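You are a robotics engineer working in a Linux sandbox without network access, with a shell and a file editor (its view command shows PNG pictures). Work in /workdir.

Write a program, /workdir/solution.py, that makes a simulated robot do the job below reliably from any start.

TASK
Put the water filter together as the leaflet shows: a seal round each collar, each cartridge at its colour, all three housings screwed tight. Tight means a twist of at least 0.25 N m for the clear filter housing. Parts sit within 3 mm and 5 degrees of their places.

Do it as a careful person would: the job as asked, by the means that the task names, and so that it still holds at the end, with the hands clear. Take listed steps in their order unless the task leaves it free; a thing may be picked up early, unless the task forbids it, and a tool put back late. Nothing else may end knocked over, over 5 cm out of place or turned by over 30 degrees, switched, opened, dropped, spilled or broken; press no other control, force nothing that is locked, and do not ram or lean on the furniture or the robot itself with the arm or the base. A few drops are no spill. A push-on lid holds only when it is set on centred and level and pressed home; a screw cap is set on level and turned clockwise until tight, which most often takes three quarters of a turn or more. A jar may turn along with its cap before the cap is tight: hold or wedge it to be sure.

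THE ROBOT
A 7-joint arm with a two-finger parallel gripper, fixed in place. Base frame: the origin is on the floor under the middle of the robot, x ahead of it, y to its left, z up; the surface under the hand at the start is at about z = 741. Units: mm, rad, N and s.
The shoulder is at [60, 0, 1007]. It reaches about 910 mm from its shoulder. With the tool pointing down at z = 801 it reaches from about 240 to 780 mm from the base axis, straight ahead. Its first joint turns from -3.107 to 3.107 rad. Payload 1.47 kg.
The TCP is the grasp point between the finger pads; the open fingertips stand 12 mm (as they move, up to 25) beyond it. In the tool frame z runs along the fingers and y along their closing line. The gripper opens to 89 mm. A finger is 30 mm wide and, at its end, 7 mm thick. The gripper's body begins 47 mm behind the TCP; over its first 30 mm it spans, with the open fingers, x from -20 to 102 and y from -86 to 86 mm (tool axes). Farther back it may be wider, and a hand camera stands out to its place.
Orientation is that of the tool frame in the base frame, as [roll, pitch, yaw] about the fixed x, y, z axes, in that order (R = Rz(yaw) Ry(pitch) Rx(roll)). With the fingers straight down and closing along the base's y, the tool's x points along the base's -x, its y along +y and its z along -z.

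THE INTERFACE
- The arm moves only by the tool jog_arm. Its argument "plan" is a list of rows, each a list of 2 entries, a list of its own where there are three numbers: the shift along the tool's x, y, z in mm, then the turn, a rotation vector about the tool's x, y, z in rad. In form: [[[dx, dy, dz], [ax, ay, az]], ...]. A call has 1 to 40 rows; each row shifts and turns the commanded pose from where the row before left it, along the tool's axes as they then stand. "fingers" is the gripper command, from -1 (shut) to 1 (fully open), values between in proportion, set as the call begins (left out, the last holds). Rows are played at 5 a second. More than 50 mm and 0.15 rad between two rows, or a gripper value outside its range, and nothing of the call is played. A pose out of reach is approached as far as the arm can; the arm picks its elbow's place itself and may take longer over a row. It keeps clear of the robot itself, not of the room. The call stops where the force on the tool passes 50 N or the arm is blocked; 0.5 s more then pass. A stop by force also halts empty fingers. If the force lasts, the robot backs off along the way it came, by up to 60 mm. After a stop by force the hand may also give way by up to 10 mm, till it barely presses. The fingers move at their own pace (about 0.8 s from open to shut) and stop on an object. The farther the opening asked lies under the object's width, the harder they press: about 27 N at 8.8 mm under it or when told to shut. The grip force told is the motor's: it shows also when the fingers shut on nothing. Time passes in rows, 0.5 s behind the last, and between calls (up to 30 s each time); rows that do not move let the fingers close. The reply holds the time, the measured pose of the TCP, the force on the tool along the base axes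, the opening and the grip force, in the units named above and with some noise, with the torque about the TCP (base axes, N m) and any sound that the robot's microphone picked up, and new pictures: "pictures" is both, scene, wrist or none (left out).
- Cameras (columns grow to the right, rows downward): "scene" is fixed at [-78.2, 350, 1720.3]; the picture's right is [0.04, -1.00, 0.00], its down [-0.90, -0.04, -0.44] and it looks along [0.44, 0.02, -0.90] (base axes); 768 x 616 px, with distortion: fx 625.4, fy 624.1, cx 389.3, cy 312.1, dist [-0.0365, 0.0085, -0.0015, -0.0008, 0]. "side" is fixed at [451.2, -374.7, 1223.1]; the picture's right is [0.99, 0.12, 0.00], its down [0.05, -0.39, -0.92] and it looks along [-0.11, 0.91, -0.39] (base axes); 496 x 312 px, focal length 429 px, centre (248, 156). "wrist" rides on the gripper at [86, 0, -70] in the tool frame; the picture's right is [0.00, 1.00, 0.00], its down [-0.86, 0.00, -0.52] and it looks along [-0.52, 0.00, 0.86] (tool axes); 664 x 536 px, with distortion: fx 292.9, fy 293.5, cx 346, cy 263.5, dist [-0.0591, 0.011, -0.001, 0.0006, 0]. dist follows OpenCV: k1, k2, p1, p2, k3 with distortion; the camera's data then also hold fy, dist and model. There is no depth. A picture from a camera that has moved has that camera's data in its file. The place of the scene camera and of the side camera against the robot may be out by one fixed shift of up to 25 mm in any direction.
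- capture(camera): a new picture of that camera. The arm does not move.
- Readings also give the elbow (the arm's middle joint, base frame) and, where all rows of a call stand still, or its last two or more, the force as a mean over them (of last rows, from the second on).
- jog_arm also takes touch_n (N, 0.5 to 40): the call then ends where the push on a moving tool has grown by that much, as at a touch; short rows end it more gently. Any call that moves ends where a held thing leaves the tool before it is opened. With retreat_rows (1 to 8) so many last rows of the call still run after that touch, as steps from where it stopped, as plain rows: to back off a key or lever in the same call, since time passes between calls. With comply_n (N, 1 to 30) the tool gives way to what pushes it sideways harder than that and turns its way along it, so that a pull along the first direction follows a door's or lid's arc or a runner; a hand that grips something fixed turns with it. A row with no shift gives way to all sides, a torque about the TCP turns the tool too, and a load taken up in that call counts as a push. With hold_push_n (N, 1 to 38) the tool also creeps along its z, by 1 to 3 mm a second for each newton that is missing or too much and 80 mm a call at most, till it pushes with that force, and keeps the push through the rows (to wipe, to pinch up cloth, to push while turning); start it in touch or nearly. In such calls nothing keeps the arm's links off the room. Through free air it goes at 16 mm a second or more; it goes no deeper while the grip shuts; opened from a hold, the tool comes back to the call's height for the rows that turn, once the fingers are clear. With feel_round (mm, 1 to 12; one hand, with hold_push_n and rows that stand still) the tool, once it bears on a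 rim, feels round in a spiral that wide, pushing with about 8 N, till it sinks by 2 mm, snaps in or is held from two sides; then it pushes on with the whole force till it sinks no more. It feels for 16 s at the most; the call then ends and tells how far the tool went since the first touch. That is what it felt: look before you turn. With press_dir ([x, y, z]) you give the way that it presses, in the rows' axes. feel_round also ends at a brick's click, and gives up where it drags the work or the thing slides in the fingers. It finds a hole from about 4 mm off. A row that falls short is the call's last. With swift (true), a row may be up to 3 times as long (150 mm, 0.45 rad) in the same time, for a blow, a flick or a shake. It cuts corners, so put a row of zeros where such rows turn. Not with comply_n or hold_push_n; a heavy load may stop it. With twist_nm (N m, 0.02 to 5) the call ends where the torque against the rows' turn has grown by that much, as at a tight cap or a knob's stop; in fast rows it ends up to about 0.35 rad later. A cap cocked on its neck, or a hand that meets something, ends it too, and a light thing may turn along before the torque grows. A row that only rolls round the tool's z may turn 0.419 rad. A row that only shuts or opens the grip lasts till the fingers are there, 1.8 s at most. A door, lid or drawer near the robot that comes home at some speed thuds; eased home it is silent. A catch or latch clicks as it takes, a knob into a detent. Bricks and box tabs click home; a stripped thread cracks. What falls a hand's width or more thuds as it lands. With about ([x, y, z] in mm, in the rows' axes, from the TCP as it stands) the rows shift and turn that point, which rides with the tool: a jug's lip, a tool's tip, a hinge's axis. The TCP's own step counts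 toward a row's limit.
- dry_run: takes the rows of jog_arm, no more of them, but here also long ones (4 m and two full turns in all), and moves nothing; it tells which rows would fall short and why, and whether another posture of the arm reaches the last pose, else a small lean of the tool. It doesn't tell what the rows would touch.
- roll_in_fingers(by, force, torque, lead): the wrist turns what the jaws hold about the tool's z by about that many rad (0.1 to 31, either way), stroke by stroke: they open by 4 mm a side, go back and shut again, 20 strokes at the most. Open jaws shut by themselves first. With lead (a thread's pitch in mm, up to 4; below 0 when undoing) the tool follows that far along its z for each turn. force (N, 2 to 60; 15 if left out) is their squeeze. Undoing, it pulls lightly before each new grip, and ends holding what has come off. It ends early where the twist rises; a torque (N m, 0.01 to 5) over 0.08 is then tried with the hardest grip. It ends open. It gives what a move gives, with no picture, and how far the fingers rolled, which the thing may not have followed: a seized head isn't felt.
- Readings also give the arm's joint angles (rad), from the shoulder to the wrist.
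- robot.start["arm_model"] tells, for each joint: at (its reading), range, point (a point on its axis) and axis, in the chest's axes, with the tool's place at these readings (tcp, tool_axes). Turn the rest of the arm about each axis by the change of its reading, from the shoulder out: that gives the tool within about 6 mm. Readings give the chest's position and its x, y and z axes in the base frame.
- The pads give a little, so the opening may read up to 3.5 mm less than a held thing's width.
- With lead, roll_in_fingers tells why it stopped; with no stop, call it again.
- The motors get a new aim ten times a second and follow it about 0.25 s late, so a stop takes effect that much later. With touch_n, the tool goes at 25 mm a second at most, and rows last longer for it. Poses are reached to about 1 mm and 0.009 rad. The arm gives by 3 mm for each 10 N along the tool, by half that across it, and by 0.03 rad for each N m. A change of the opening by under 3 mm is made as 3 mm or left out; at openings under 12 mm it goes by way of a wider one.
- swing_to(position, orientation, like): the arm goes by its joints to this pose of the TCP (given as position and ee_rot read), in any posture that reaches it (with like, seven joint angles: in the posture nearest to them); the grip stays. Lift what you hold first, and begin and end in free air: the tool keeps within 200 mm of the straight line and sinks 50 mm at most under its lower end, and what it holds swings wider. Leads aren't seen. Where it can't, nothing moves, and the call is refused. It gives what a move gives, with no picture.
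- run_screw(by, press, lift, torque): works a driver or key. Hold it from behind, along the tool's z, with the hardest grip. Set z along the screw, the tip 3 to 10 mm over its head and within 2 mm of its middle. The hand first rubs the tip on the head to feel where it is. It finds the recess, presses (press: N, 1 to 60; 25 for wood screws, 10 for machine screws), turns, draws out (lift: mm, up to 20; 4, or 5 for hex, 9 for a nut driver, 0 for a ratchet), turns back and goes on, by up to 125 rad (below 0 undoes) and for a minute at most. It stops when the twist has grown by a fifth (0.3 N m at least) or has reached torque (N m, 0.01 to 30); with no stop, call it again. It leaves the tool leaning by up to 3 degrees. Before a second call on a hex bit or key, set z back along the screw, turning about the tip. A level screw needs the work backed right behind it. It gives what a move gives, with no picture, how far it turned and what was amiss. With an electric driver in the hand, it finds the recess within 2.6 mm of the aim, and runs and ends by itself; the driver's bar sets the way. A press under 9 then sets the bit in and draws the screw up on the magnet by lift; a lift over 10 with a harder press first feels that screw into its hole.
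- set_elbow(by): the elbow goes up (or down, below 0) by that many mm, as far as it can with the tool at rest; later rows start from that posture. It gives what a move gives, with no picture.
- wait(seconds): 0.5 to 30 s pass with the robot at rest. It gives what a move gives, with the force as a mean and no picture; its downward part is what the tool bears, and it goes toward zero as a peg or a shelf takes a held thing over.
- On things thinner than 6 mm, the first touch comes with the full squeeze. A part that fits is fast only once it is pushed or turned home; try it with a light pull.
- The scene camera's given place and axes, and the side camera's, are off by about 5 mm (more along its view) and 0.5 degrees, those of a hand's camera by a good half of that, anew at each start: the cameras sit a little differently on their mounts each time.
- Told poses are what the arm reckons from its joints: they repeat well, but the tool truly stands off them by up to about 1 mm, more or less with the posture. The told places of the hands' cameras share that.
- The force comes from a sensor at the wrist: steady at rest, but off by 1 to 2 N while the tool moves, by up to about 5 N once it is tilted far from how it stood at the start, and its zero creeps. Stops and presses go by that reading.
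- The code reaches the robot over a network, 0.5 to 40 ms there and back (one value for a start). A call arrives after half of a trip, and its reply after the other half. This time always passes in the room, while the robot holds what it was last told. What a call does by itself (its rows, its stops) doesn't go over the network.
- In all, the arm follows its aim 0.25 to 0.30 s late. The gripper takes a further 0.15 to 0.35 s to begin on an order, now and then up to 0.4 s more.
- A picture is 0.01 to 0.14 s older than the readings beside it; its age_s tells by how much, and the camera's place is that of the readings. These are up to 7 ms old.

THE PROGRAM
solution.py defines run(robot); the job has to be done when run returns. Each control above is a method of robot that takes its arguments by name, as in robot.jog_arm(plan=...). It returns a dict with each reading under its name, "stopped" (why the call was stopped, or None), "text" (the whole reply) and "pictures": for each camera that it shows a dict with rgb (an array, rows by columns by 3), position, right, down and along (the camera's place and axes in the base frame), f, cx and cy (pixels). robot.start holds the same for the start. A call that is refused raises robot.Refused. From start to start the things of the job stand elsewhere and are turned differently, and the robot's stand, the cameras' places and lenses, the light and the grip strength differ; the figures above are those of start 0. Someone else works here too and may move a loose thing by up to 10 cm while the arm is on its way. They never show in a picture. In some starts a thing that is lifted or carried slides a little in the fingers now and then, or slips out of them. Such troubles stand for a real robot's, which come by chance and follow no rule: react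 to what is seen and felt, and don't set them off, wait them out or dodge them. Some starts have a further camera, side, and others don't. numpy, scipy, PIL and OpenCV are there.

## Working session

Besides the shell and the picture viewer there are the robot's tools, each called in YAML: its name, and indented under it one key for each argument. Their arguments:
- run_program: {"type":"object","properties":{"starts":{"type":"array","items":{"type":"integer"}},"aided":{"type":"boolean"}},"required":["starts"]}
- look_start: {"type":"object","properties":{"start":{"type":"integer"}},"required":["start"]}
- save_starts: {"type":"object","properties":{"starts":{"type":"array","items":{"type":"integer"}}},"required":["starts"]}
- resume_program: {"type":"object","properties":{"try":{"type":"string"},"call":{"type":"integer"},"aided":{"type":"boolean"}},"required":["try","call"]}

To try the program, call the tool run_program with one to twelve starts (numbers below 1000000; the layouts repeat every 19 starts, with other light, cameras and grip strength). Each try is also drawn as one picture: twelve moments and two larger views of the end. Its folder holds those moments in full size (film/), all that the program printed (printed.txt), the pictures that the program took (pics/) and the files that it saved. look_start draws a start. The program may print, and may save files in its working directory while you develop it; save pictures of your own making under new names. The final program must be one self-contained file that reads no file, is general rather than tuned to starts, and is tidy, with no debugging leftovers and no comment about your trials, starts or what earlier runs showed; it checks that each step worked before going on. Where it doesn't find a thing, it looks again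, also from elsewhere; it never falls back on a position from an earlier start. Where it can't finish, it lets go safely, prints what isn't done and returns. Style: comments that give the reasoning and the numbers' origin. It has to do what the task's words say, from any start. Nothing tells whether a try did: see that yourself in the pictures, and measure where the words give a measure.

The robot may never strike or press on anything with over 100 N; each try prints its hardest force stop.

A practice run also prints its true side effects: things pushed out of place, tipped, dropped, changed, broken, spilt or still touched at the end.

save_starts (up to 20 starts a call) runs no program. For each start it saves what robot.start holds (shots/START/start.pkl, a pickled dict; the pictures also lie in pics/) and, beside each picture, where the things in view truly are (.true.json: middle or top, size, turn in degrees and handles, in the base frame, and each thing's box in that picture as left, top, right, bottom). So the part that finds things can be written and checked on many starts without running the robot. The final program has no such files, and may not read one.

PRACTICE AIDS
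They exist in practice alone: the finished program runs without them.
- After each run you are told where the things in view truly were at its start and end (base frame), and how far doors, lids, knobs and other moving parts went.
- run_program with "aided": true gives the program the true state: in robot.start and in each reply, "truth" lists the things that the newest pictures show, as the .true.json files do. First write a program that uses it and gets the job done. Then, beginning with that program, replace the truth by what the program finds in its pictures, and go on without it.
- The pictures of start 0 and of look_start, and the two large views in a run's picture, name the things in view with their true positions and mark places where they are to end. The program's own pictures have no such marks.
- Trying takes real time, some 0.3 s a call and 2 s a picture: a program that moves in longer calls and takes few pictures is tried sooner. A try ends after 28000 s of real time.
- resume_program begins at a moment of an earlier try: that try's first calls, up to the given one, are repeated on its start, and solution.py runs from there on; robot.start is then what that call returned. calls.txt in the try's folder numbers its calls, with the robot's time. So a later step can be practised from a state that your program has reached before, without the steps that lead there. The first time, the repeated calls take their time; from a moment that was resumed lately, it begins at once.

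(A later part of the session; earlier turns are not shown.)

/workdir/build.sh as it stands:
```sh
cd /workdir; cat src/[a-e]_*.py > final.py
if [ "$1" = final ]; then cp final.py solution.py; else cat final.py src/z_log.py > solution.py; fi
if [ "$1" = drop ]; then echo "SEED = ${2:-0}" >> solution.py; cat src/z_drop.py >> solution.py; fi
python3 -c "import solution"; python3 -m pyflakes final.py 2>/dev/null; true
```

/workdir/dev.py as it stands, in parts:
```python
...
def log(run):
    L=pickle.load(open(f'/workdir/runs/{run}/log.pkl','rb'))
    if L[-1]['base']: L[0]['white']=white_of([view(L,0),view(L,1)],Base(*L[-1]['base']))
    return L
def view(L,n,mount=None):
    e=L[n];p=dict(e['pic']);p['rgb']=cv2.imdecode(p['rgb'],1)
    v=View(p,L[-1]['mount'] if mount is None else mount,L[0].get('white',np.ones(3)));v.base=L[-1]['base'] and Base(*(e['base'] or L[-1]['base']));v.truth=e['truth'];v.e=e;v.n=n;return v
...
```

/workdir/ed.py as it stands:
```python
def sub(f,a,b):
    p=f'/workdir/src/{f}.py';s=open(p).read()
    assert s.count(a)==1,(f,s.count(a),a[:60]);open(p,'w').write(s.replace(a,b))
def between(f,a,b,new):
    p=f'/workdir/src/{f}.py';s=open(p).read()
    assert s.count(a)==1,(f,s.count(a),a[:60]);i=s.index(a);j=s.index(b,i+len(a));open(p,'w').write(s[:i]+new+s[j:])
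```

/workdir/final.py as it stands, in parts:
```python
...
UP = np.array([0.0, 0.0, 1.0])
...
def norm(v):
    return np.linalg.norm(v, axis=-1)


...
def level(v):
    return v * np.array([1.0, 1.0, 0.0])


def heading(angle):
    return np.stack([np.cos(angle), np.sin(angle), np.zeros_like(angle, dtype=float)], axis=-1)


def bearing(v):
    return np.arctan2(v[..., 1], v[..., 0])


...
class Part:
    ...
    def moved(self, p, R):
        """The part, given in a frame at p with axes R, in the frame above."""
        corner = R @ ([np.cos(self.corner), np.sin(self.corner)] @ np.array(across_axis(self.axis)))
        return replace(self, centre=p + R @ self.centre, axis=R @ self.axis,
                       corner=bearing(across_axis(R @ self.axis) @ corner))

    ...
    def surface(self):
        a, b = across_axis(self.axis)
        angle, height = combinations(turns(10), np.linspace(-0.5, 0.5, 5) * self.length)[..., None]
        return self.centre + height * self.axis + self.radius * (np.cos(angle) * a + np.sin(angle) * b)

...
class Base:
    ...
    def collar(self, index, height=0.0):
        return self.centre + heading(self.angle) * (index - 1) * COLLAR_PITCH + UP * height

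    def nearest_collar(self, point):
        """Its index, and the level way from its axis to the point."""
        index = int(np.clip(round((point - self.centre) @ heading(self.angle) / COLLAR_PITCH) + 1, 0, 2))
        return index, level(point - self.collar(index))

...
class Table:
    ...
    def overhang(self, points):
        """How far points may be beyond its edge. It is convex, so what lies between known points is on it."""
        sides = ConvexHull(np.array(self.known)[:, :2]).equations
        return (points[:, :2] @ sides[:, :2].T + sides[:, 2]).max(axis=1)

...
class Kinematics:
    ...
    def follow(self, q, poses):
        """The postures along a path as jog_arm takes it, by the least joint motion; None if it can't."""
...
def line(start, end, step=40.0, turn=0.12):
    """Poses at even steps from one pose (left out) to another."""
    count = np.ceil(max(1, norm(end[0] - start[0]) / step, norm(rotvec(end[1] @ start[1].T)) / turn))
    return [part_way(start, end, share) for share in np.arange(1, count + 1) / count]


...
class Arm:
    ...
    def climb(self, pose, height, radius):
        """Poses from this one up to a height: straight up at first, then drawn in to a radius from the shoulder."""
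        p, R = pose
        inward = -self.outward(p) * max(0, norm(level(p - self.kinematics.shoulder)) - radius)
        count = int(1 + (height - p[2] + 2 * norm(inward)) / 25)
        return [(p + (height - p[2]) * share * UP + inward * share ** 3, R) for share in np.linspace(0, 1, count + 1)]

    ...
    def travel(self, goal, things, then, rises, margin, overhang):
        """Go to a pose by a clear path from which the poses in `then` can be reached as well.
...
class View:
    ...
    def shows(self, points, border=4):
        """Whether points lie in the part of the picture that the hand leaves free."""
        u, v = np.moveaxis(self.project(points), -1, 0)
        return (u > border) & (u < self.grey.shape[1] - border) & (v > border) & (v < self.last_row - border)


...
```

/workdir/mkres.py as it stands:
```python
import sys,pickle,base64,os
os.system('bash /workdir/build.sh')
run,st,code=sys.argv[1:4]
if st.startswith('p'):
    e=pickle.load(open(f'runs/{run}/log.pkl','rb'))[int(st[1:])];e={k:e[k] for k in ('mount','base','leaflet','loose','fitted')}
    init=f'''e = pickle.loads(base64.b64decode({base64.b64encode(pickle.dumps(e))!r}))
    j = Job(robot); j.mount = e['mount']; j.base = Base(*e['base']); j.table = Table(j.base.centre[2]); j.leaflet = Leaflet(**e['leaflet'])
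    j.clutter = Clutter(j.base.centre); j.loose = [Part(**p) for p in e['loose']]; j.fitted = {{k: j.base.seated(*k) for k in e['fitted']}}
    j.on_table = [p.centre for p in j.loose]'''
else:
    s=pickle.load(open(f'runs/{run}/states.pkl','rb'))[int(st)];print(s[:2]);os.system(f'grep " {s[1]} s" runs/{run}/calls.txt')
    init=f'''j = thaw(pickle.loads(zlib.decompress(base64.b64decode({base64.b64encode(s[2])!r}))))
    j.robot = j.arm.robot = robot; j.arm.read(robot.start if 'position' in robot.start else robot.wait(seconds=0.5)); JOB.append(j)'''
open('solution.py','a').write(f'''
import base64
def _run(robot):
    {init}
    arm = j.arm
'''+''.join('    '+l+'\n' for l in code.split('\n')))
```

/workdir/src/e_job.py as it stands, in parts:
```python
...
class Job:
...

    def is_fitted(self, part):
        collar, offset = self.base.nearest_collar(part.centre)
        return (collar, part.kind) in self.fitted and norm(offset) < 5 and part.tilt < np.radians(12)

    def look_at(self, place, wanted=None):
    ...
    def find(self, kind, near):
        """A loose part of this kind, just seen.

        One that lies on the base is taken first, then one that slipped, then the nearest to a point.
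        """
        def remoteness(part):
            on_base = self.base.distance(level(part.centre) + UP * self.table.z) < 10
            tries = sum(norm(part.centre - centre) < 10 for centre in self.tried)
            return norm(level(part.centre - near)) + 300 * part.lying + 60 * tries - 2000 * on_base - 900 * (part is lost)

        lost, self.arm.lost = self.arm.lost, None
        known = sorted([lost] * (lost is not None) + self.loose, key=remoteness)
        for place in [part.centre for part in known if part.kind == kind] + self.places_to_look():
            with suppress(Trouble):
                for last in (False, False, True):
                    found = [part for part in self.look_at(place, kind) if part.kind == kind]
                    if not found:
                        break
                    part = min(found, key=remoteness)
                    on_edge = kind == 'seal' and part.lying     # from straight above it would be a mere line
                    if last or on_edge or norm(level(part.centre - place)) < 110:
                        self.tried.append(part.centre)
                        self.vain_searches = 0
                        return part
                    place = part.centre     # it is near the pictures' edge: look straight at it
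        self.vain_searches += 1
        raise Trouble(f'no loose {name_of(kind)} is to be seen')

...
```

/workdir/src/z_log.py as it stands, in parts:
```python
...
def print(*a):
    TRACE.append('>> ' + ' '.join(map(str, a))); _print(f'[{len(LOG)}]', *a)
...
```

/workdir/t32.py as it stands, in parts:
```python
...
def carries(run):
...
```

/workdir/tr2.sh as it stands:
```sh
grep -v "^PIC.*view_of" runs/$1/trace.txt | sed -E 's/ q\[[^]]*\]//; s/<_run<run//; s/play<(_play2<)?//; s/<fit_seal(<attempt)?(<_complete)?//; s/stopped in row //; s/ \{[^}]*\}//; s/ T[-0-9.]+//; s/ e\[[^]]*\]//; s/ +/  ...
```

```bash
cd /workdir && bash tr2.sh 054_start134 1 3 130 | head -24; grep -n "PIC\|STATE [12]$" runs/054_start134/trace.txt | awk '/STATE 1/{f=1} f' | head -9 | cut -c1-70; sed -n 1,40p src/z_log.py | cut -c1-170; python3 mkres.py 054_start132 8 "arm.aim = arm.pose
work(j, (2, 'housing'), 3)"
```

```text
STATE 1
109.0 travel<go_best<view_of<stereo n5 p[ 464.4 49. 1076.8] F[-0.8, 0.3, -0.1] w88.4 
110.5 travel<go_best<view_of<stereo n4 p[ 426. 179.2 1076.3] F[0.4, 0.1, 0.1] w88.4 
114.3 travel<go_best<view_of<stereo n3 p[ 555.2 220.5 1078.2] F[0.4, 0.5, -0.2] w88.4 
115.8 travel<go_best<view_of<stereo n4 p[ 594.3 92.5 1079.9] F[-0.4, 0.8, 0.1] w88.4 
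119.6 travel<go_best<view_of<stereo n3 p[ 462.2 47.7 1076.3] F[-0.7, 0.7, 0.1] w88.4 
121.0 travel<go_best<view_of<stereo n4 p[ 424.3 178.2 1076.6] F[-0.5, 0.3, 0.2] w88.4 
125.4 travel<go_best<view_of<stereo n5 p[543.7 184.7 946.2] F[0.0, 0.0, 0.4] w88.4 
127.0 travel<go_best<view_of<stereo n5 p[565.5 114.3 946.3] F[-0.1, 0.6, -0.2] w88.4 
inspect 0 seal (array([-1.2, 0.1, -0. ]), 4, np.float64(1.0))
!! ('the seal is out of reach',)
STATE 2
>> Collar 2, seal: the seal is out of reach.
129.2 set_opening<release<recover<attempt<_complete n2 p[565.1 114.7 946.2] F[-0.2, 0.5, -0.1] w88.4 
132.1 back_off<recover<attempt<_complete n12 p[ 563.4 101.1 1003.7] F[-0.4, 0.6, -0.1] w88.4 
133.5 travel<go_best<view_of<stereo n4 p[508.7 168.3 946.2] F[-0.4, 0.5, -0.3] w88.4 
135.2 travel<go_best<view_of<stereo n5 p[476.8 235.6 947.5] F[-0.6, 0.1, 0.2] w88.4 
inspect 1 seal None
70:STATE 1
72:PIC 21 ['view_of', 'stereo', 'look_at', 'find']
74:PIC 22 ['view_of', 'stereo', 'look_at', 'find']
76:PIC 23 ['view_of', 'stereo', 'look_at', 'find']
78:PIC 24 ['view_of', 'stereo', 'look_at', 'find']
80:PIC 25 ['view_of', 'stereo', 'look_at', 'find']
82:PIC 26 ['view_of', 'stereo', 'look_at', 'find']
84:PIC 27 ['view_of', 'stereo', 'inspect', '_inspect']
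86:PIC 28 ['view_of', 'stereo', 'inspect', '_inspect']


# ======== development overlay: logging ========
import zlib, pickle, sys, time, traceback
np.set_printoptions(precision=1, suppress=True, linewidth=200)
LOG = []
_pic = Job.picture
def _picture(self):
    rep = self.robot.capture(camera='wrist')
    v = View(rep['pictures']['wrist'], self.mount, self.white, self.base, holding=self.arm.held is not None); v.truth = rep.get('truth'); v.n = len(LOG)
    f = sys._getframe(1); names = []
    while f: names.append(f.f_code.co_name); f = f.f_back
    pic = dict(rep['pictures']['wrist']); pic['rgb'] = cv2.imencode('.png', pic['rgb'])[1]
    h = self.arm.held
    LOG.append(dict(pic=pic, truth=v.truth, by=names[:6], pose=self.arm.pose, opening=self.arm.opening, t=self.arm.reply['time'], mount=self.mount,
                    base=self.base and (self.base.centre, self.base.angle), held=h and (h.kind, h.centre, h.axis), fitted=list(self.fitted),
                    leaflet=self.leaflet and dict(self.leaflet.__dict__), loose=[dict(p.__dict__) for p in self.loose]))
    TRACE.append(f'PIC {v.n} {names[:4]}')
    return v
Job.picture = _picture
TRACE = []
_jog = Arm.jog
def _jog2(self, rows, **o):
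    s = _jog(self, rows, **o); r = self.reply
    f = sys._getframe(1); names = []
    while f and len(names) < 5: names.append(f.f_code.co_name); f = f.f_back
    TRACE.append(f"{r['time']} {'<'.join(names)} n{len(rows)} {o} p{self.p} e{self.p-self.aim[0]} F{r['ft_force']} T{r['torque'][2]} w{r['grip_width']} q{self.q} {r.get('
    if r.get('sound'): print('SOUND', r['time'], r['sound'])
    return s
Arm.jog = _jog2
_print = print
def print(*a):
    TRACE.append('>> ' + ' '.join(map(str, a))); _print(f'[{len(LOG)}]', *a)
_ti = Trouble.__init__
def _tinit(self, *a): _ti(self, *a); TRACE.append(f'!! {a}'); snap(a)
Trouble.__init__ = _tinit
_sih = spot_in_hand
def spot_in_hand(view, part, p, R):
    g = _sih(view, part, p, R)
    t = view.truth and min(view.truth, key=lambda t: norm(t['centre'] - part.centre))
341 649.0 s jog_arm
342 649.0 s capture
((2, 'housing'), 649.0)
```

resume_program:
  try: "053_start132"
  call: 367

```text
start 132: the program ran to its end; ended at 931 s after 107 calls; force stops 0; side effects: none; picture: runs/055_start132/film.png
truly, at the start (base frame, mm): water filter base middle [406.0, 543.0, 807.0], turned -26.0 degrees; red seal ring middle [271.0, 403.0, 758.0], turned -37.0 degrees; white filter cartridge middle [647.0, 335.0, 799.0], turned 88.0 degrees; red seal ring middle [340.0, 352.0, 758.0], turned -37.0 degrees; black filter cartridge middle [519.0, 332.0, 799.0], turned -45.0 degrees; red seal ring middle [408.0, 302.0, 758.0], turned -37.0 degrees; orange filter cartridge middle [664.0, 427.0, 799.0], turned 62.0 degrees; clear filter housing middle [121.0, 469.0, 773.0], turned -79.0 degrees; clear filter housing middle [127.0, 602.0, 773.0], turned 150.0 degrees; clear filter housing middle [161.0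, 792.0, 773.0], turned -128.0 degrees; seal rest middle [340.0, 352.0, 750.0], turned -37.0 degrees
truly, at the end (base frame, mm): water filter base middle [406.0, 543.0, 807.0], turned -26.0 degrees; red seal ring middle [310.0, 590.0, 784.0], turned -38.0 degrees; white filter cartridge middle [310.0, 590.0, 837.0], turned 138.0 degrees; red seal ring middle [386.0, 553.0, 784.0], turned -36.0 degrees; black filter cartridge middle [387.0, 553.0, 837.0], turned -15.0 degrees; red seal ring middle [462.0, 515.0, 784.0], turned -28.0 degrees; orange filter cartridge middle [462.0, 517.0, 837.0], turned 122.0 degrees; clear filter housing middle [309.0, 590.0, 855.0], turned -45.0 degrees; clear filter housing middle [386.0, 553.0, 855.0], turned -66.0 degrees; clear filter housing middle [463.0, 516.0, 855.0], turned -42.0 degrees; water filter leaflet middle [532.0, 718.0, 876.0], turned -31.0 degrees; seal rest middle [340.0, 352.0, 750.0], turned -37.0 degrees
[9] Collar 3, housing: the housing left the fingers.
[15] The housing is tight at 0.53 N m.
[17] twists [0.53]
```

```bash
cd /workdir && python3 dev.py 3 440 054_start134 21 22 23 && python3 - <<'E'
from dev import *
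L=log('054_start134')
for n in (23,25,27):
    print(n,[(p['centre'].round(),round(np.degrees(Part(**p).tilt)),round(p['score'],2)) for p in L[n]['loose'] if p['kind']=='seal'])
print([Base(*L[27]['base']).collar(i).round() for i in range(3)])
E
sed -n 156,172p src/e_job.py
```

```text
23 [(array([404., 102., 744.]), 2, np.float64(1.0)), (array([352., 170., 744.]), 2, np.float64(1.0)), (array([584., 158., 781.]), 28, np.float64(0.89))]
25 [(array([402., 101., 741.]), 2, np.float64(1.0)), (array([361., 170., 757.]), 70, np.float64(0.76))]
27 [(array([352., 170., 743.]), 2, np.float64(1.0)), (array([403., 102., 743.]), 1, np.float64(1.0)), (array([584., 158., 781.]), 29, np.float64(0.89))]
[array([587., 159., 730.]), array([524., 216., 730.]), array([461., 273., 730.])]

    def look_at(self, place, wanted=None):
        """Bring the loose parts and the map up to date round a place. Returns the parts seen."""
        middle = level(place) + UP * self.table.z
        views = self.views = self.stereo(middle + 40 * UP)
        found = [part for part in spot_parts(views, middle, wanted) if not self.is_fitted(part)]

        def outdated(old):
            return (all(view.shows(old.surface(), 30).all() for view in views) and norm(old.centre - middle) < 220
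                    or any(new.kind == old.kind and (new.kind in COLOURS or norm(new.centre - old.centre) < 50)
                           for new in found))

        self.loose = found + [old for old in self.loose if not outdated(old)]
        self.table.known += [part.centre for part in found if part.score > 0.6]
        self.clutter.update(views, [*self.loose, *self.fitted.values()])
        return found
```

View /workdir/v/a.png

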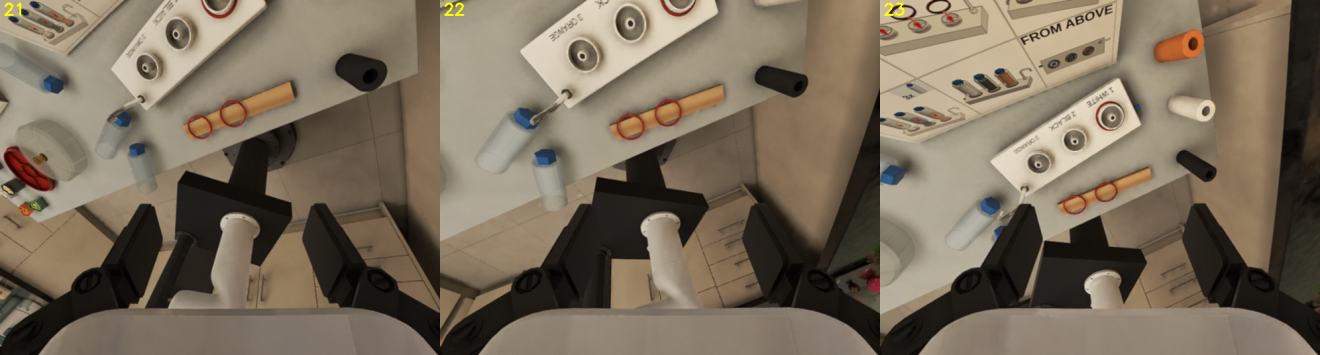

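```bash
cd /workdir && bash tr2.sh 055_start132 0 1 120 | sed -n 1,24p; python3 - <<'E'
from ed import sub
sub('e_job','''    def is_fitted(self, part):
        collar, offset = self.base.nearest_collar(part.centre)
        return (collar, part.kind) in self.fitted and norm(offset) < 5 and part.tilt < np.radians(12)
''','''    def is_fitted(self, part, rough=False):
        collar, offset = self.base.nearest_collar(part.centre)
        in_place = norm(offset) < 20 if rough else norm(offset) < 5 and part.tilt < np.radians(12)
        return in_place and (collar, part.kind) in self.fitted

    def cut_off(self, part):
        """Whether the last pictures show only some of a part. Then it can seem to lean when it does not."""
        return not all(view.shows(part.surface()).all() for view in self.views)
''')
sub('e_job','''if not self.is_fitted(part)]

        def outdated''','''if not self.is_fitted(part, self.cut_off(part))]

        def outdated''')
sub('e_job','''                    on_edge = kind == 'seal' and part.lying     # from straight above it would be a mere line
''','''                    # From straight above, a seal that stands on edge would be a mere line.
                    on_edge = kind == 'seal' and part.lying and not self.cut_off(part)
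''')
E
bash build.sh; grep -n "is_fitted\|cut_off" src/e_job.py | cut -c1-100; cat src/z_drop.py
```

```text
STATE 0
698.8 travel<go_best<view_of<stereo n2 p[ 80.6 687.1 1070.7] F[-0.3, 0.3, -1.7] w88.7 
700.9 travel<go_best<view_of<stereo n7 p[ 214.9 668.7 1070.4] F[-0.5, 0.6, -0.4] w88.7 
707.0 travel<go_best<approach<grasp n19 p[ 96.1 781.9 841.8] F[-0.4, 0.1, -1.5] w88.7 
PIC 2 ['approach', 'grasp', 'pick_lying', 'fetch']
708.5 set_opening<approach<grasp<pick_lying<fetch n2 p[ 95.4 782. 841.3] F[-0.2, 0.5, -1.5] w74.1 
709.4 move<approach<grasp<pick_lying n1 p[ 95. 782.7 841.4] F[-0.2, 0.8, -1.6] w74.1 
713.1 feel<grasp<pick_lying<fetch n15 p[120.2 819.3 781.4] F[-0.3, 0.7, -1.6] w74.1 
713.9 move<trim<grasp<pick_lying n1 p[120.2 819.1 781.1] F[-0.2, 0.5, -1.7] w74.1 
714.6 move<trim<grasp<pick_lying n1 p[121. 820.3 780.7] F[-0.3, 0.6, -1.7] w74.1 
715.3 move<trim<grasp<pick_lying n1 p[120.1 819.2 782. ] F[-0.2, 0.5, -1.5] w74.1 
717.2 set_opening<take<lift<grasp<pick_lying n2 p[120.2 819.1 781.9] F[-0.3, 0.4, -1.5] w57.4 
718.6 move<lift<grasp<pick_lying n4 p[121. 818.8 806.1] F[-0.3, 0.5, -3.0] w57.4 
734.6 travel<go_best<set_down<fetch n23 p[133.7 531.1 822. ] F[-0.1, -0.2, -2.9] w57.4 
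737.2 feel<set_down<fetch<set_housing_on n10 p[133.3 531. 794.8] F[-0.2, 0.0, -3.0] w57.4 
739.8 feel<set_down<fetch<set_housing_on n22 p[133.7 531.3 783.1] F[-0.2, -0.1, -2.0] w57.4 11: the force on the tool ch
741.4 set_opening<release<set_down<fetch<set_housing_on n2 p[133.7 531.3 783.1] F[-0.2, -0.1, -1.9] w75.6 
743.5 move<set_down<fetch<set_housing_on n8 p[105. 539.2 855.7] F[0.0, 0.0, -2.2] w75.6 
744.8 set_opening<view_of<stereo<look_at<find n2 p[105. 539.2 855.7] F[-0.2, -0.2, -2.0] w88.7 
749.0 travel<go_best<view_of<stereo n18 p[ 96. 525.2 1092.5] F[-0.4, 0.1, -1.8] w88.7 
750.9 travel<go_best<view_of<stereo n5 p[ 229.3 497.9 1092.7] F[-0.7, 0.4, -0.2] w88.7 
756.7 travel<go_best<approach<grasp n16 p[118.8 537.7 850.1] F[-0.2, 0.1, -1.4] w88.7 
PIC 5 ['approach', 'grasp', 'pick_lying', 'fetch']
758.2 set_opening<approach<grasp<pick_lying<fetch n2 p[118.6 537.5 849.9] F[-0.4, -0.1, -1.8] w73.5 
153:    def is_fitted(self, part, rough=False):
158:    def cut_off(self, part):
166:        found = [part for part in spot_parts(views, middle, wanted) if not self.is_fitted(part, 
214:                    on_edge = kind == 'seal' and part.lying and not self.cut_off(part)
237:            self.loose = [other for other in self.loose if not self.is_fitted(other)]


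# ======== development overlay: let go of the load at a random point of a carry ========
_play = Arm.play
DROPS = {'left': 4, 'rng': None, 'p': {'seal': 0.2, 'housing': 0.35}, 'last': -99}
def _play2(self, poses, **o):
    D = DROPS
    if D['rng'] is None: D['rng'] = np.random.default_rng(int(abs(sum(self.robot.start['pictures']['scene']['position'])) * 10) + SEED)
    if (self.held and sys._getframe(1).f_code.co_name == 'travel' and len(poses) > 5 and D['left'] and len(LOG) > D['last'] + 12
            and D['rng'].random() < D['p'].get(self.held.kind, 0.45)):
        D['left'] -= 1; D['last'] = len(LOG)
        k = int(D['rng'].integers(2, len(poses))); _play(self, poses[:k]); h = self.held.moved(*self.pose)
        self.set_opening(self.opening + 8); self.robot.wait(seconds=1.5); self.set_opening(0)
        T = self.robot.capture(camera='scene').get('truth') or []
        T = sorted([t for t in T if h.kind in t['name'] and 'rest' not in t['name']], key=lambda t: norm(level(t['centre'] - h.centre)))
        print('DROP', h.kind, h.centre, 'tilt %.0f' % np.degrees(h.tilt), '->', [(t['centre'], t['tilt']) for t in T[:1]])
        self.check_hold()
        return _play(self, poses[k:], **o)
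    return _play(self, poses, **o)
Arm.play = _play2
```

```bash
cd /workdir && python3 mkres.py 052_start126 5 "g = j.grasp; first = [True]
def grasp(part, p, R, cost, *a):
    if part.kind == 'orange' and first[0]:
        cost = cost + np.where(R[:, 2, 2] > -0.55, 0, 40); first[0] = False
    elif part.lying and first[0]:
        roll = np.degrees(np.arcsin(abs(R[:, 2, 1])))
        if roll.max() < 20: return False
        cost = cost + 3 * (40 - roll); first[0] = False
    r = g(part, p, R, cost, *a)
    print(part.kind, r, 'lean %.0f roll %.0f' % (np.degrees(np.arccos(-arm.R[2, 2])), np.degrees(np.arcsin(arm.R[2, 1]))), arm.opening)
    return r
j.grasp = grasp
for step in [(2, 'orange'), (0, 'housing'), (1, 'housing'), (2, 'housing')]:
    first[0] = True; work(j, step, 3)"
```

```text
183 315.7 s jog_arm
184 315.7 s capture
((2, 'orange'), 315.7)
```

resume_program:
  try: "052_start126"
  call: 184

```text
start 126: the program ran to its end; ended at 316 s after 0 calls; force stops 0; side effects: none; picture: runs/056_start126/film.png
truly, at the start (base frame, mm): water filter base middle [675.0, 8.0, 794.0], turned -99.0 degrees; red seal ring middle [516.0, -18.0, 745.0], turned -96.0 degrees; white filter cartridge middle [709.0, -240.0, 786.0], turned -132.0 degrees; red seal ring middle [507.0, -103.0, 745.0], turned -96.0 degrees; black filter cartridge middle [634.0, -294.0, 786.0], turned 34.0 degrees; red seal ring middle [498.0, -187.0, 745.0], turned -96.0 degrees; orange filter cartridge middle [831.0, -261.0, 786.0], turned -35.0 degrees; clear filter housing middle [513.0, 292.0, 760.0], turned 85.0 degrees; clear filter housing middle [625.0, 292.0, 760.0], turned 90.0 degrees; clear filter housing middle [735.0, 330.0, 760.0],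 turned 107.0 degrees; seal rest middle [507.0, -103.0, 737.0], turned -96.0 degrees
truly, at the end (base frame, mm): water filter base middle [675.0, 8.0, 794.0], turned -99.0 degrees; red seal ring middle [693.0, 115.0, 771.0], turned -87.0 degrees; white filter cartridge middle [693.0, 114.0, 824.0], turned -102.0 degrees; red seal ring middle [679.0, 30.0, 771.0], turned -86.0 degrees; black filter cartridge middle [679.0, 31.0, 824.0], turned 44.0 degrees; red seal ring middle [666.0, -54.0, 771.0], turned -78.0 degrees; orange filter cartridge middle [831.0, -261.0, 786.0], turned -35.0 degrees; clear filter housing middle [513.0, 292.0, 760.0], turned 85.0 degrees; clear filter housing middle [625.0, 292.0, 760.0], turned 90.0 degrees; clear filter housing middle [735.0, 330.0, 760.0], turned 107.0 degrees; water filter leaflet middle [892.0, 42.0, 863.0], turned -83.0 degrees; seal rest middle [507.0, -103.0, 737.0], turned -96.0 degrees
[0] (self, *a): snap(a[:2]); return _cp(self, *a)
                             ~~~~^^^^^^^
  File "solution.py", line 2097, in snap
    STATES.append((why, j.arm.reply['time'], zlib.compress(pickle.dumps(freeze(j))))); TRACE.append(f'STATE {len(STATES) - 1}')
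                                                           ~~~~~~~~~~~~^^^^^^^^^^^
AttributeError: Can't get local object '_run.<locals>.grasp'

[0] twists []
```

```bash
cd /workdir && sed -i 's/^    j.grasp = grasp/    Job.grasp = staticmethod(grasp)/' solution.py && tail -4 solution.py && python3 -c "import solution"
```

```text
        return r
    Job.grasp = staticmethod(grasp)
    for step in [(2, 'orange'), (0, 'housing'), (1, 'housing'), (2, 'housing')]:
        first[0] = True; work(j, step, 3)
```

resume_program:
  try: "052_start126"
  call: 184

```text
start 126: the program ran to its end; ended at 954 s after 284 calls; force stops 0; side effects: none; picture: runs/057_start126/film.png
truly, at the start (base frame, mm): water filter base middle [675.0, 8.0, 794.0], turned -99.0 degrees; red seal ring middle [516.0, -18.0, 745.0], turned -96.0 degrees; white filter cartridge middle [709.0, -240.0, 786.0], turned -132.0 degrees; red seal ring middle [507.0, -103.0, 745.0], turned -96.0 degrees; black filter cartridge middle [634.0, -294.0, 786.0], turned 34.0 degrees; red seal ring middle [498.0, -187.0, 745.0], turned -96.0 degrees; orange filter cartridge middle [831.0, -261.0, 786.0], turned -35.0 degrees; clear filter housing middle [513.0, 292.0, 760.0], turned 85.0 degrees; clear filter housing middle [625.0, 292.0, 760.0], turned 90.0 degrees; clear filter housing middle [735.0, 330.0, 760.0], turned 107.0 degrees; seal rest middle [507.0, -103.0, 737.0], turned -96.0 degrees
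truly, at the end (base frame, mm): water filter base middle [675.0, 8.0, 794.0], turned -99.0 degrees; red seal ring middle [692.0, 115.0, 771.0], turned -87.0 degrees; white filter cartridge middle [693.0, 114.0, 824.0], turned -102.0 degrees; red seal ring middle [679.0, 31.0, 771.0], turned -86.0 degrees; black filter cartridge middle [679.0, 31.0, 824.0], turned 44.0 degrees; red seal ring middle [666.0, -54.0, 771.0], turned -78.0 degrees; orange filter cartridge middle [666.0, -54.0, 824.0], turned -45.0 degrees; clear filter housing middle [692.0, 114.0, 842.0], turned 84.0 degrees; clear filter housing middle [679.0, 30.0, 842.0], turned 55.0 degrees; clear filter housing middle [665.0, -54.0, 842.0], turned 69.0 degrees; seal rest middle [507.0, -103.0, 737.0], turned -96.0 degrees; water filter leaflet middle [892.0, 42.0, 863.0], turned -83.0 degrees
[3] orange True lean 60 roll -0 38.3
[9] housing True lean 38 roll 38 57.8
[12] housing True lean 25 roll 0 56.8
[15] housing True lean 0 roll 0 34.6
[16] The housing is tight at 0.46 N m.
[21] housing True lean 36 roll 33 56.8
[24] housing True lean 18 roll 0 57.1
[27] housing True lean 0 roll -0 34.6
[28] The housing is tight at 0.46 N m.
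[33] housing True lean 36 roll -33 56.8
[36] housing True lean 32 roll 0 56.8
[39] housing True lean 1 roll 0 35.3
[40] The housing is tight at 0.44 N m.
[42] twists [0.46, 0.46, 0.44]
```

```bash
cd /workdir && cp -r src src_bak10 && python3 - <<'E'
from ed import sub
sub('b_arm','''    def routes(self, goal, rises):
        """Paths to a pose that go so far over the higher of their ends (-inf: the direct one)."""
        kinematics, tried = self.kinematics, set()
        # A load is carried gently, and a nearly straight elbow has to turn far for a small step.
        step = 10 if self.q[3] < 0.55 else 22 if self.held else 40
        for rise, radius in product(rises, [np.inf, 620, 520, 420]):
            up, down = (self.climb(end, max(end[0][2], max(self.aim[0][2], goal[0][2]) + rise), radius)
                        for end in (self.aim, goal))
            if''','''    def arches(self, goal, rises=(-np.inf, 0, 50, 100, 150, 220, 300, -70, -140)):
        """The legs from here and from the goal that climb so far over the higher of the two (-inf: not at all)."""
        for rise, radius in product(rises, [np.inf, 620, 520, 420]):
            yield [self.climb(end, max(end[0][2], max(self.aim[0][2], goal[0][2]) + rise), radius)
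                   for end in (self.aim, goal)]

    def low_arches(self, goal):
        return self.arches(goal, rises=(-np.inf, 0))

    def ramps(self, goal):
        """The legs of paths that stay low, and climb only shortly before the goal."""
        p, R = goal
        low = self.aim[0] + 12 * UP     # with the 25 mm of the lift, room for a load that slides down
        for short, swing in product([110, 140, 180], [0, 0.5, -0.5, 1.0, -1.0]):
            foot = level(p) + short * heading(bearing(low - p) + swing) + UP * low[2]
            if low[2] < p[2] and short + 40 < norm(level(low - p)):
                top = level(foot) + UP * p[2], R
                yield [self.aim, (low, self.aim[1])], [goal, *line(goal, top, 22), *line(top, (foot, R), 25)]

    def routes(self, legs):
        """Paths that go out along a first leg, straight across, and in along a second."""
        kinematics, tried = self.kinematics, set()
        # A load is carried gently, and a nearly straight elbow has to turn far for a small step.
        step = 10 if self.q[3] < 0.55 else 22 if self.held else 40
        for up, down in legs:
            if''')
sub('b_arm','def travel(self, goal, things, then, rises, margin, overhang):','def travel(self, goal, things, then, shapes, margin, overhang):')
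sub('b_arm','self.routes(goal, rises):\n','self.routes(shapes(goal)):\n')
sub('b_arm','''        rises = [-np.inf, 0, 50, 100, 150, 220, 300, -70, -140]
        demands = [(rises, margin, np.inf) for margin in (25, 8)]
''','''        demands = [(self.arches, 25, np.inf), (self.arches, 8, np.inf)]
''')
sub('b_arm','''            demands = [(rises[:2], 25, 15), (rises[:2], 15, 15), (rises, 25, 15), (rises, 8, 15), *demands]
''','''            demands = [(self.ramps, 20, 15), (self.low_arches, 25, 15), (self.low_arches, 15, 15),
                       (self.arches, 25, 15), (self.arches, 8, 15), *demands]
''')
E
cat > t42.py <<'E'
from t32 import *
tot={}
for run in sys.argv[1:]:
    out=[]
    for j,(c,kind) in carries(run):
        P=[];pl=j.arm.play
        def play(poses,**o): P.extend(poses); return pl(poses,**o)
        j.arm.play=play; j.look_past_part=stop; j.pick_seal=j.fetch=lambda *a:None; j.find=lambda *a:j.arm.held.moved(j.arm.p-25*UP,j.arm.R)
        t=time.process_time()
        try: {'seal':j.fit_seal,'housing':j.set_housing_on}.get(kind,j.fit_cartridge)(c)
        except Done: pass
        except Trouble as t: out.append(f'{kind[0]}:{t}');continue
        low=np.array([j.arm.held.moved(*x).foot[2]-j.table.z for x in P])
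        out.append(f'{kind[0]}:{max(low):.0f},{(low>50).sum()}/{len(P)},{time.process_time()-t:.0f}s')
    print(run[-3:],*out)
E
R="052_start118 052_start119 052_start120 052_start122 052_start124 052_start125 052_start126 054_start130"
nproc; echo $R | xargs -n1 -P4 env OMP_NUM_THREADS=1 OPENBLAS_NUM_THREADS=1 python3 t42.py | sort
```

```text
2
118 s:93,11/11,0s s:93,12/12,0s s:93,9/9,0s w:113,20/21,7s b:113,16/17,7s o:113,22/26,6s h:170,39/41,8s h:170,20/21,7s h:170,41/45,8s
119 s:93,9/9,0s s:93,10/10,0s s:93,15/15,0s w:113,23/24,10s b:113,17/18,8s o:163,19/20,14s h:170,13/20,0s h:170,35/39,9s h:220,25/26,12s
120 s:93,10/10,0s s:93,10/10,0s s:93,12/12,0s w:113,11/17,0s b:113,21/22,6s o:163,41/44,13s h:170,25/26,7s h:170,31/32,6s h:170,35/37,6s
122 s:93,10/10,0s s:93,11/11,0s s:93,11/11,0s w:113,21/22,5s b:163,27/28,12s o:113,13/22,0s h:170,14/15,5s h:170,26/27,6s h:170,27/28,7s
124 s:93,9/9,0s s:93,11/11,0s s:93,14/14,0s w:113,9/10,0s b:113,14/15,6s o:113,27/29,7s h:170,19/20,7s h:170,22/25,7s h:170,15/19,0s
125 s:93,11/11,0s s:93,10/10,0s s:93,18/18,0s w:113,10/11,2s b:113,13/24,0s o:213,30/32,14s h:170,23/24,7s h:170,25/26,8s h:170,14/15,4s
126 s:93,12/12,0s s:93,12/12,0s s:93,13/13,0s w:113,35/40,9s b:163,22/23,11s o:163,20/21,11s h:170,13/19,0s h:170,13/21,0s h:170,24/25,7s
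130 s:93,25/25,0s s:93,10/10,0s s:93,9/9,0s w:113,21/22,6s b:113,14/15,6s o:113,13/22,1s h:170,13/14,2s h:170,22/23,5s h:170,13/14,2s
```

```bash
cd /workdir && cat > t43.py <<'E'
from t32 import *
for run in sys.argv[1:]:
    for j,(c,kind) in carries(run):
        if kind=='seal': continue
        a=j.arm; C=Counter()
        def travel(goal, things, then, shapes, margin, overhang):
            if shapes!=a.ramps or C['ways']>3: raise Done
            C['ways']+=1
            for path in a.routes(shapes(goal)):
                p,R=(np.array(x) for x in zip(*path)); b=a.table.overhang(p+R@a.held.centre); why=[]
                if b.max()>max(0,b[0],b[-1])+overhang: why.append('edge')
                q=a.kinematics.follow(a.q,path)
                if q is None: C['kin']+=1; continue
                gaps=a.gaps(p,R,q,a.opening,things,a.held)
                near=[0.7*gaps[e]-1+0.15*norm(level(p-p[e]))[:,None] for e in (0,-1)]
                ok=np.all(gaps>np.minimum(margin,np.minimum(*near)+np.minimum(gaps[0],0)),axis=0)
                why+=sorted({type(t).__name__[:4] for t,o in zip(things,ok) if not o})
                C['+'.join(why) or 'OK']+=1
            return False
        a.travel=travel; j.pick_seal=j.fetch=lambda *a:None
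        try: {'housing':j.set_housing_on}.get(kind,j.fit_cartridge)(c)
        except (Done,Trouble): pass
        del C['ways']; print(run[-3:],kind[0],dict(C))
E
echo 052_start118 052_start119 052_start122 052_start125 | xargs -n1 -P2 env OMP_NUM_THREADS=1 OPENBLAS_NUM_THREADS=1 python3 t43.py | tr -d "'"; sed -n '/^class Clutter/,$p' src/d_parts.py
```

```text
118 w {Base+Clut+Part: 32, Base+Clut: 16, Base+Clut+Leaf+Part: 4, kin: 4, Clut: 4}
118 b {Base+Clut+Part: 16, Clut: 24, Base+Clut: 20}
118 o {Base+Clut: 34, kin: 7, Clut: 7, Base: 8}
118 h {Base+Clut+Part: 28, kin: 8, Base+Clut: 20}
118 h {Base+Clut+Part: 24, Clut: 24, kin: 8, Clut+Part: 4}
118 h {Base+Clut+Part: 40, kin: 16}
119 w {Base+Clut+Part: 36, Base+Clut: 20, Base+Clut+Leaf: 4}
119 b {Base+Clut+Part: 16, Clut: 20, Base+Clut: 20, edge+Clut: 4}
119 o {Base+Clut: 39, Clut: 13, Base: 4, Clut+Leaf: 4}
119 h {Base+Clut: 4, Clut: 20, Clut+Part: 12, OK: 4}
119 h {Base+Clut+Part: 44, Base+Clut: 4, kin: 12}
119 h {Base+Clut+Part: 37, Clut: 12, Clut+Part: 7, Base+Clut+Leaf+Part: 4}
125 w {Clut: 10, kin: 4, Base+Clut: 1, Clut+Part: 1}
125 b {Base+Clut+Part: 20, Clut: 28, kin: 4, OK: 4}
125 o {Base+Clut+Part: 44, Base+Clut+Leaf+Part: 7, kin: 4}
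125 h {Base+Clut+Part: 28, Base+Clut: 8, kin: 8, Clut: 12}
125 h {Base+Clut+Part: 20, Base+Clut: 16, kin: 8, Clut: 12}
125 h {Base+Clut: 29, kin: 8, Clut: 3}
122 w {Base+Clut+Part: 22, Base+Clut: 8, kin: 2, Clut: 12}
122 b {Base+Clut+Part: 24, Clut+Part: 20, kin: 4}
122 o {Base+Clut: 12, Clut: 28, OK: 4, Base: 4}
122 h {Clut: 20, Base+Clut+Part: 8, Base+Clut: 4, Part: 4, Clut+Part: 4}
122 h {Base+Clut+Part: 24, Clut: 14, kin: 8, Clut+Part: 10}
122 h {Base+Clut+Part: 28, Clut: 12, kin: 8, Clut+Part: 8}
class Clutter:
    """A map of where the table is bare. What is neither bare nor a known part may be anything."""

    STEP, HALF = 3.0, 750.0
    HEIGHT = 85.0           # taken for all such things: that of a dish with a lid

    def __init__(self, centre):
        self.grid = plane_grid(centre, self.HALF, self.STEP)
        self.busy = np.ones(self.grid.shape[:2], dtype=bool)
        self.room = np.zeros(self.busy.shape, dtype=np.float32)

    def update(self, views, parts):
        """Bare table shows no edges. What a part hides stays on the map as it was."""
        seen, edges = np.zeros((2, *self.busy.shape), dtype=bool)
        for view in views:
            hidden = np.zeros_like(view.grey)
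            for part in parts:
                if view.shows(part.surface(), -30).any():
                    cv2.fillConvexPoly(hidden, cv2.convexHull(view.project(part.surface()).astype(np.int32)), 1)
            uv = view.project(self.grid)
            shown = view.shows(self.grid) & (sample(cv2.dilate(hidden, np.ones((11, 11))), uv) == 0)
            colour = cv2.GaussianBlur(sample(view.rgb, uv), (0, 0), 0.8)
            strength = np.hypot(*[edge_strength(2 * step, colour.mean(axis=2)) for step in np.gradient(colour, axis=(0, 1))])
            seen |= shown
            edges |= shown & (strength > 1.1)
        self.busy[seen] = edges[seen]
        self.clear(*parts)

    def clear(self, *parts):
        """Where a cartridge or housing rests, nothing else can be."""
        for part in parts:
            if part.kind != 'seal' and part.foot[2] < self.grid[0, 0, 2] + part.radius + 5:
                self.busy[part.distance(self.grid + UP * part.radius) < 22] = False
        self.room = cv2.distanceTransform((~self.busy).astype(np.uint8), cv2.DIST_L2, 3) * self.STEP

    def room_at(self, points):
        return sample(self.room, (points[..., :2] - self.grid[0, 0, :2]) / self.STEP)

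    def distance(self, points):
        """Never under 2 mm: the planner shuns such places, but goes there if it has to."""
        return np.maximum(2, outside_by(self.room_at(points), points[..., 2] - self.grid[0, 0, 2] - self.HEIGHT))
```

```bash
cd /workdir && rm -rf src_ramps && mv src src_ramps && cp -r src_bak10 src && bash build.sh final && diff final_053.py solution.py | grep -c '^[<>]' && tail -3 solution.py && grep -c -E "overlay|pickle|truth" solution.py; md5sum solution.py
```

```text
38

def run(robot):
    Job(robot).run()
0
9880032db80fe6c13b551e173879ce4b  solution.py
```

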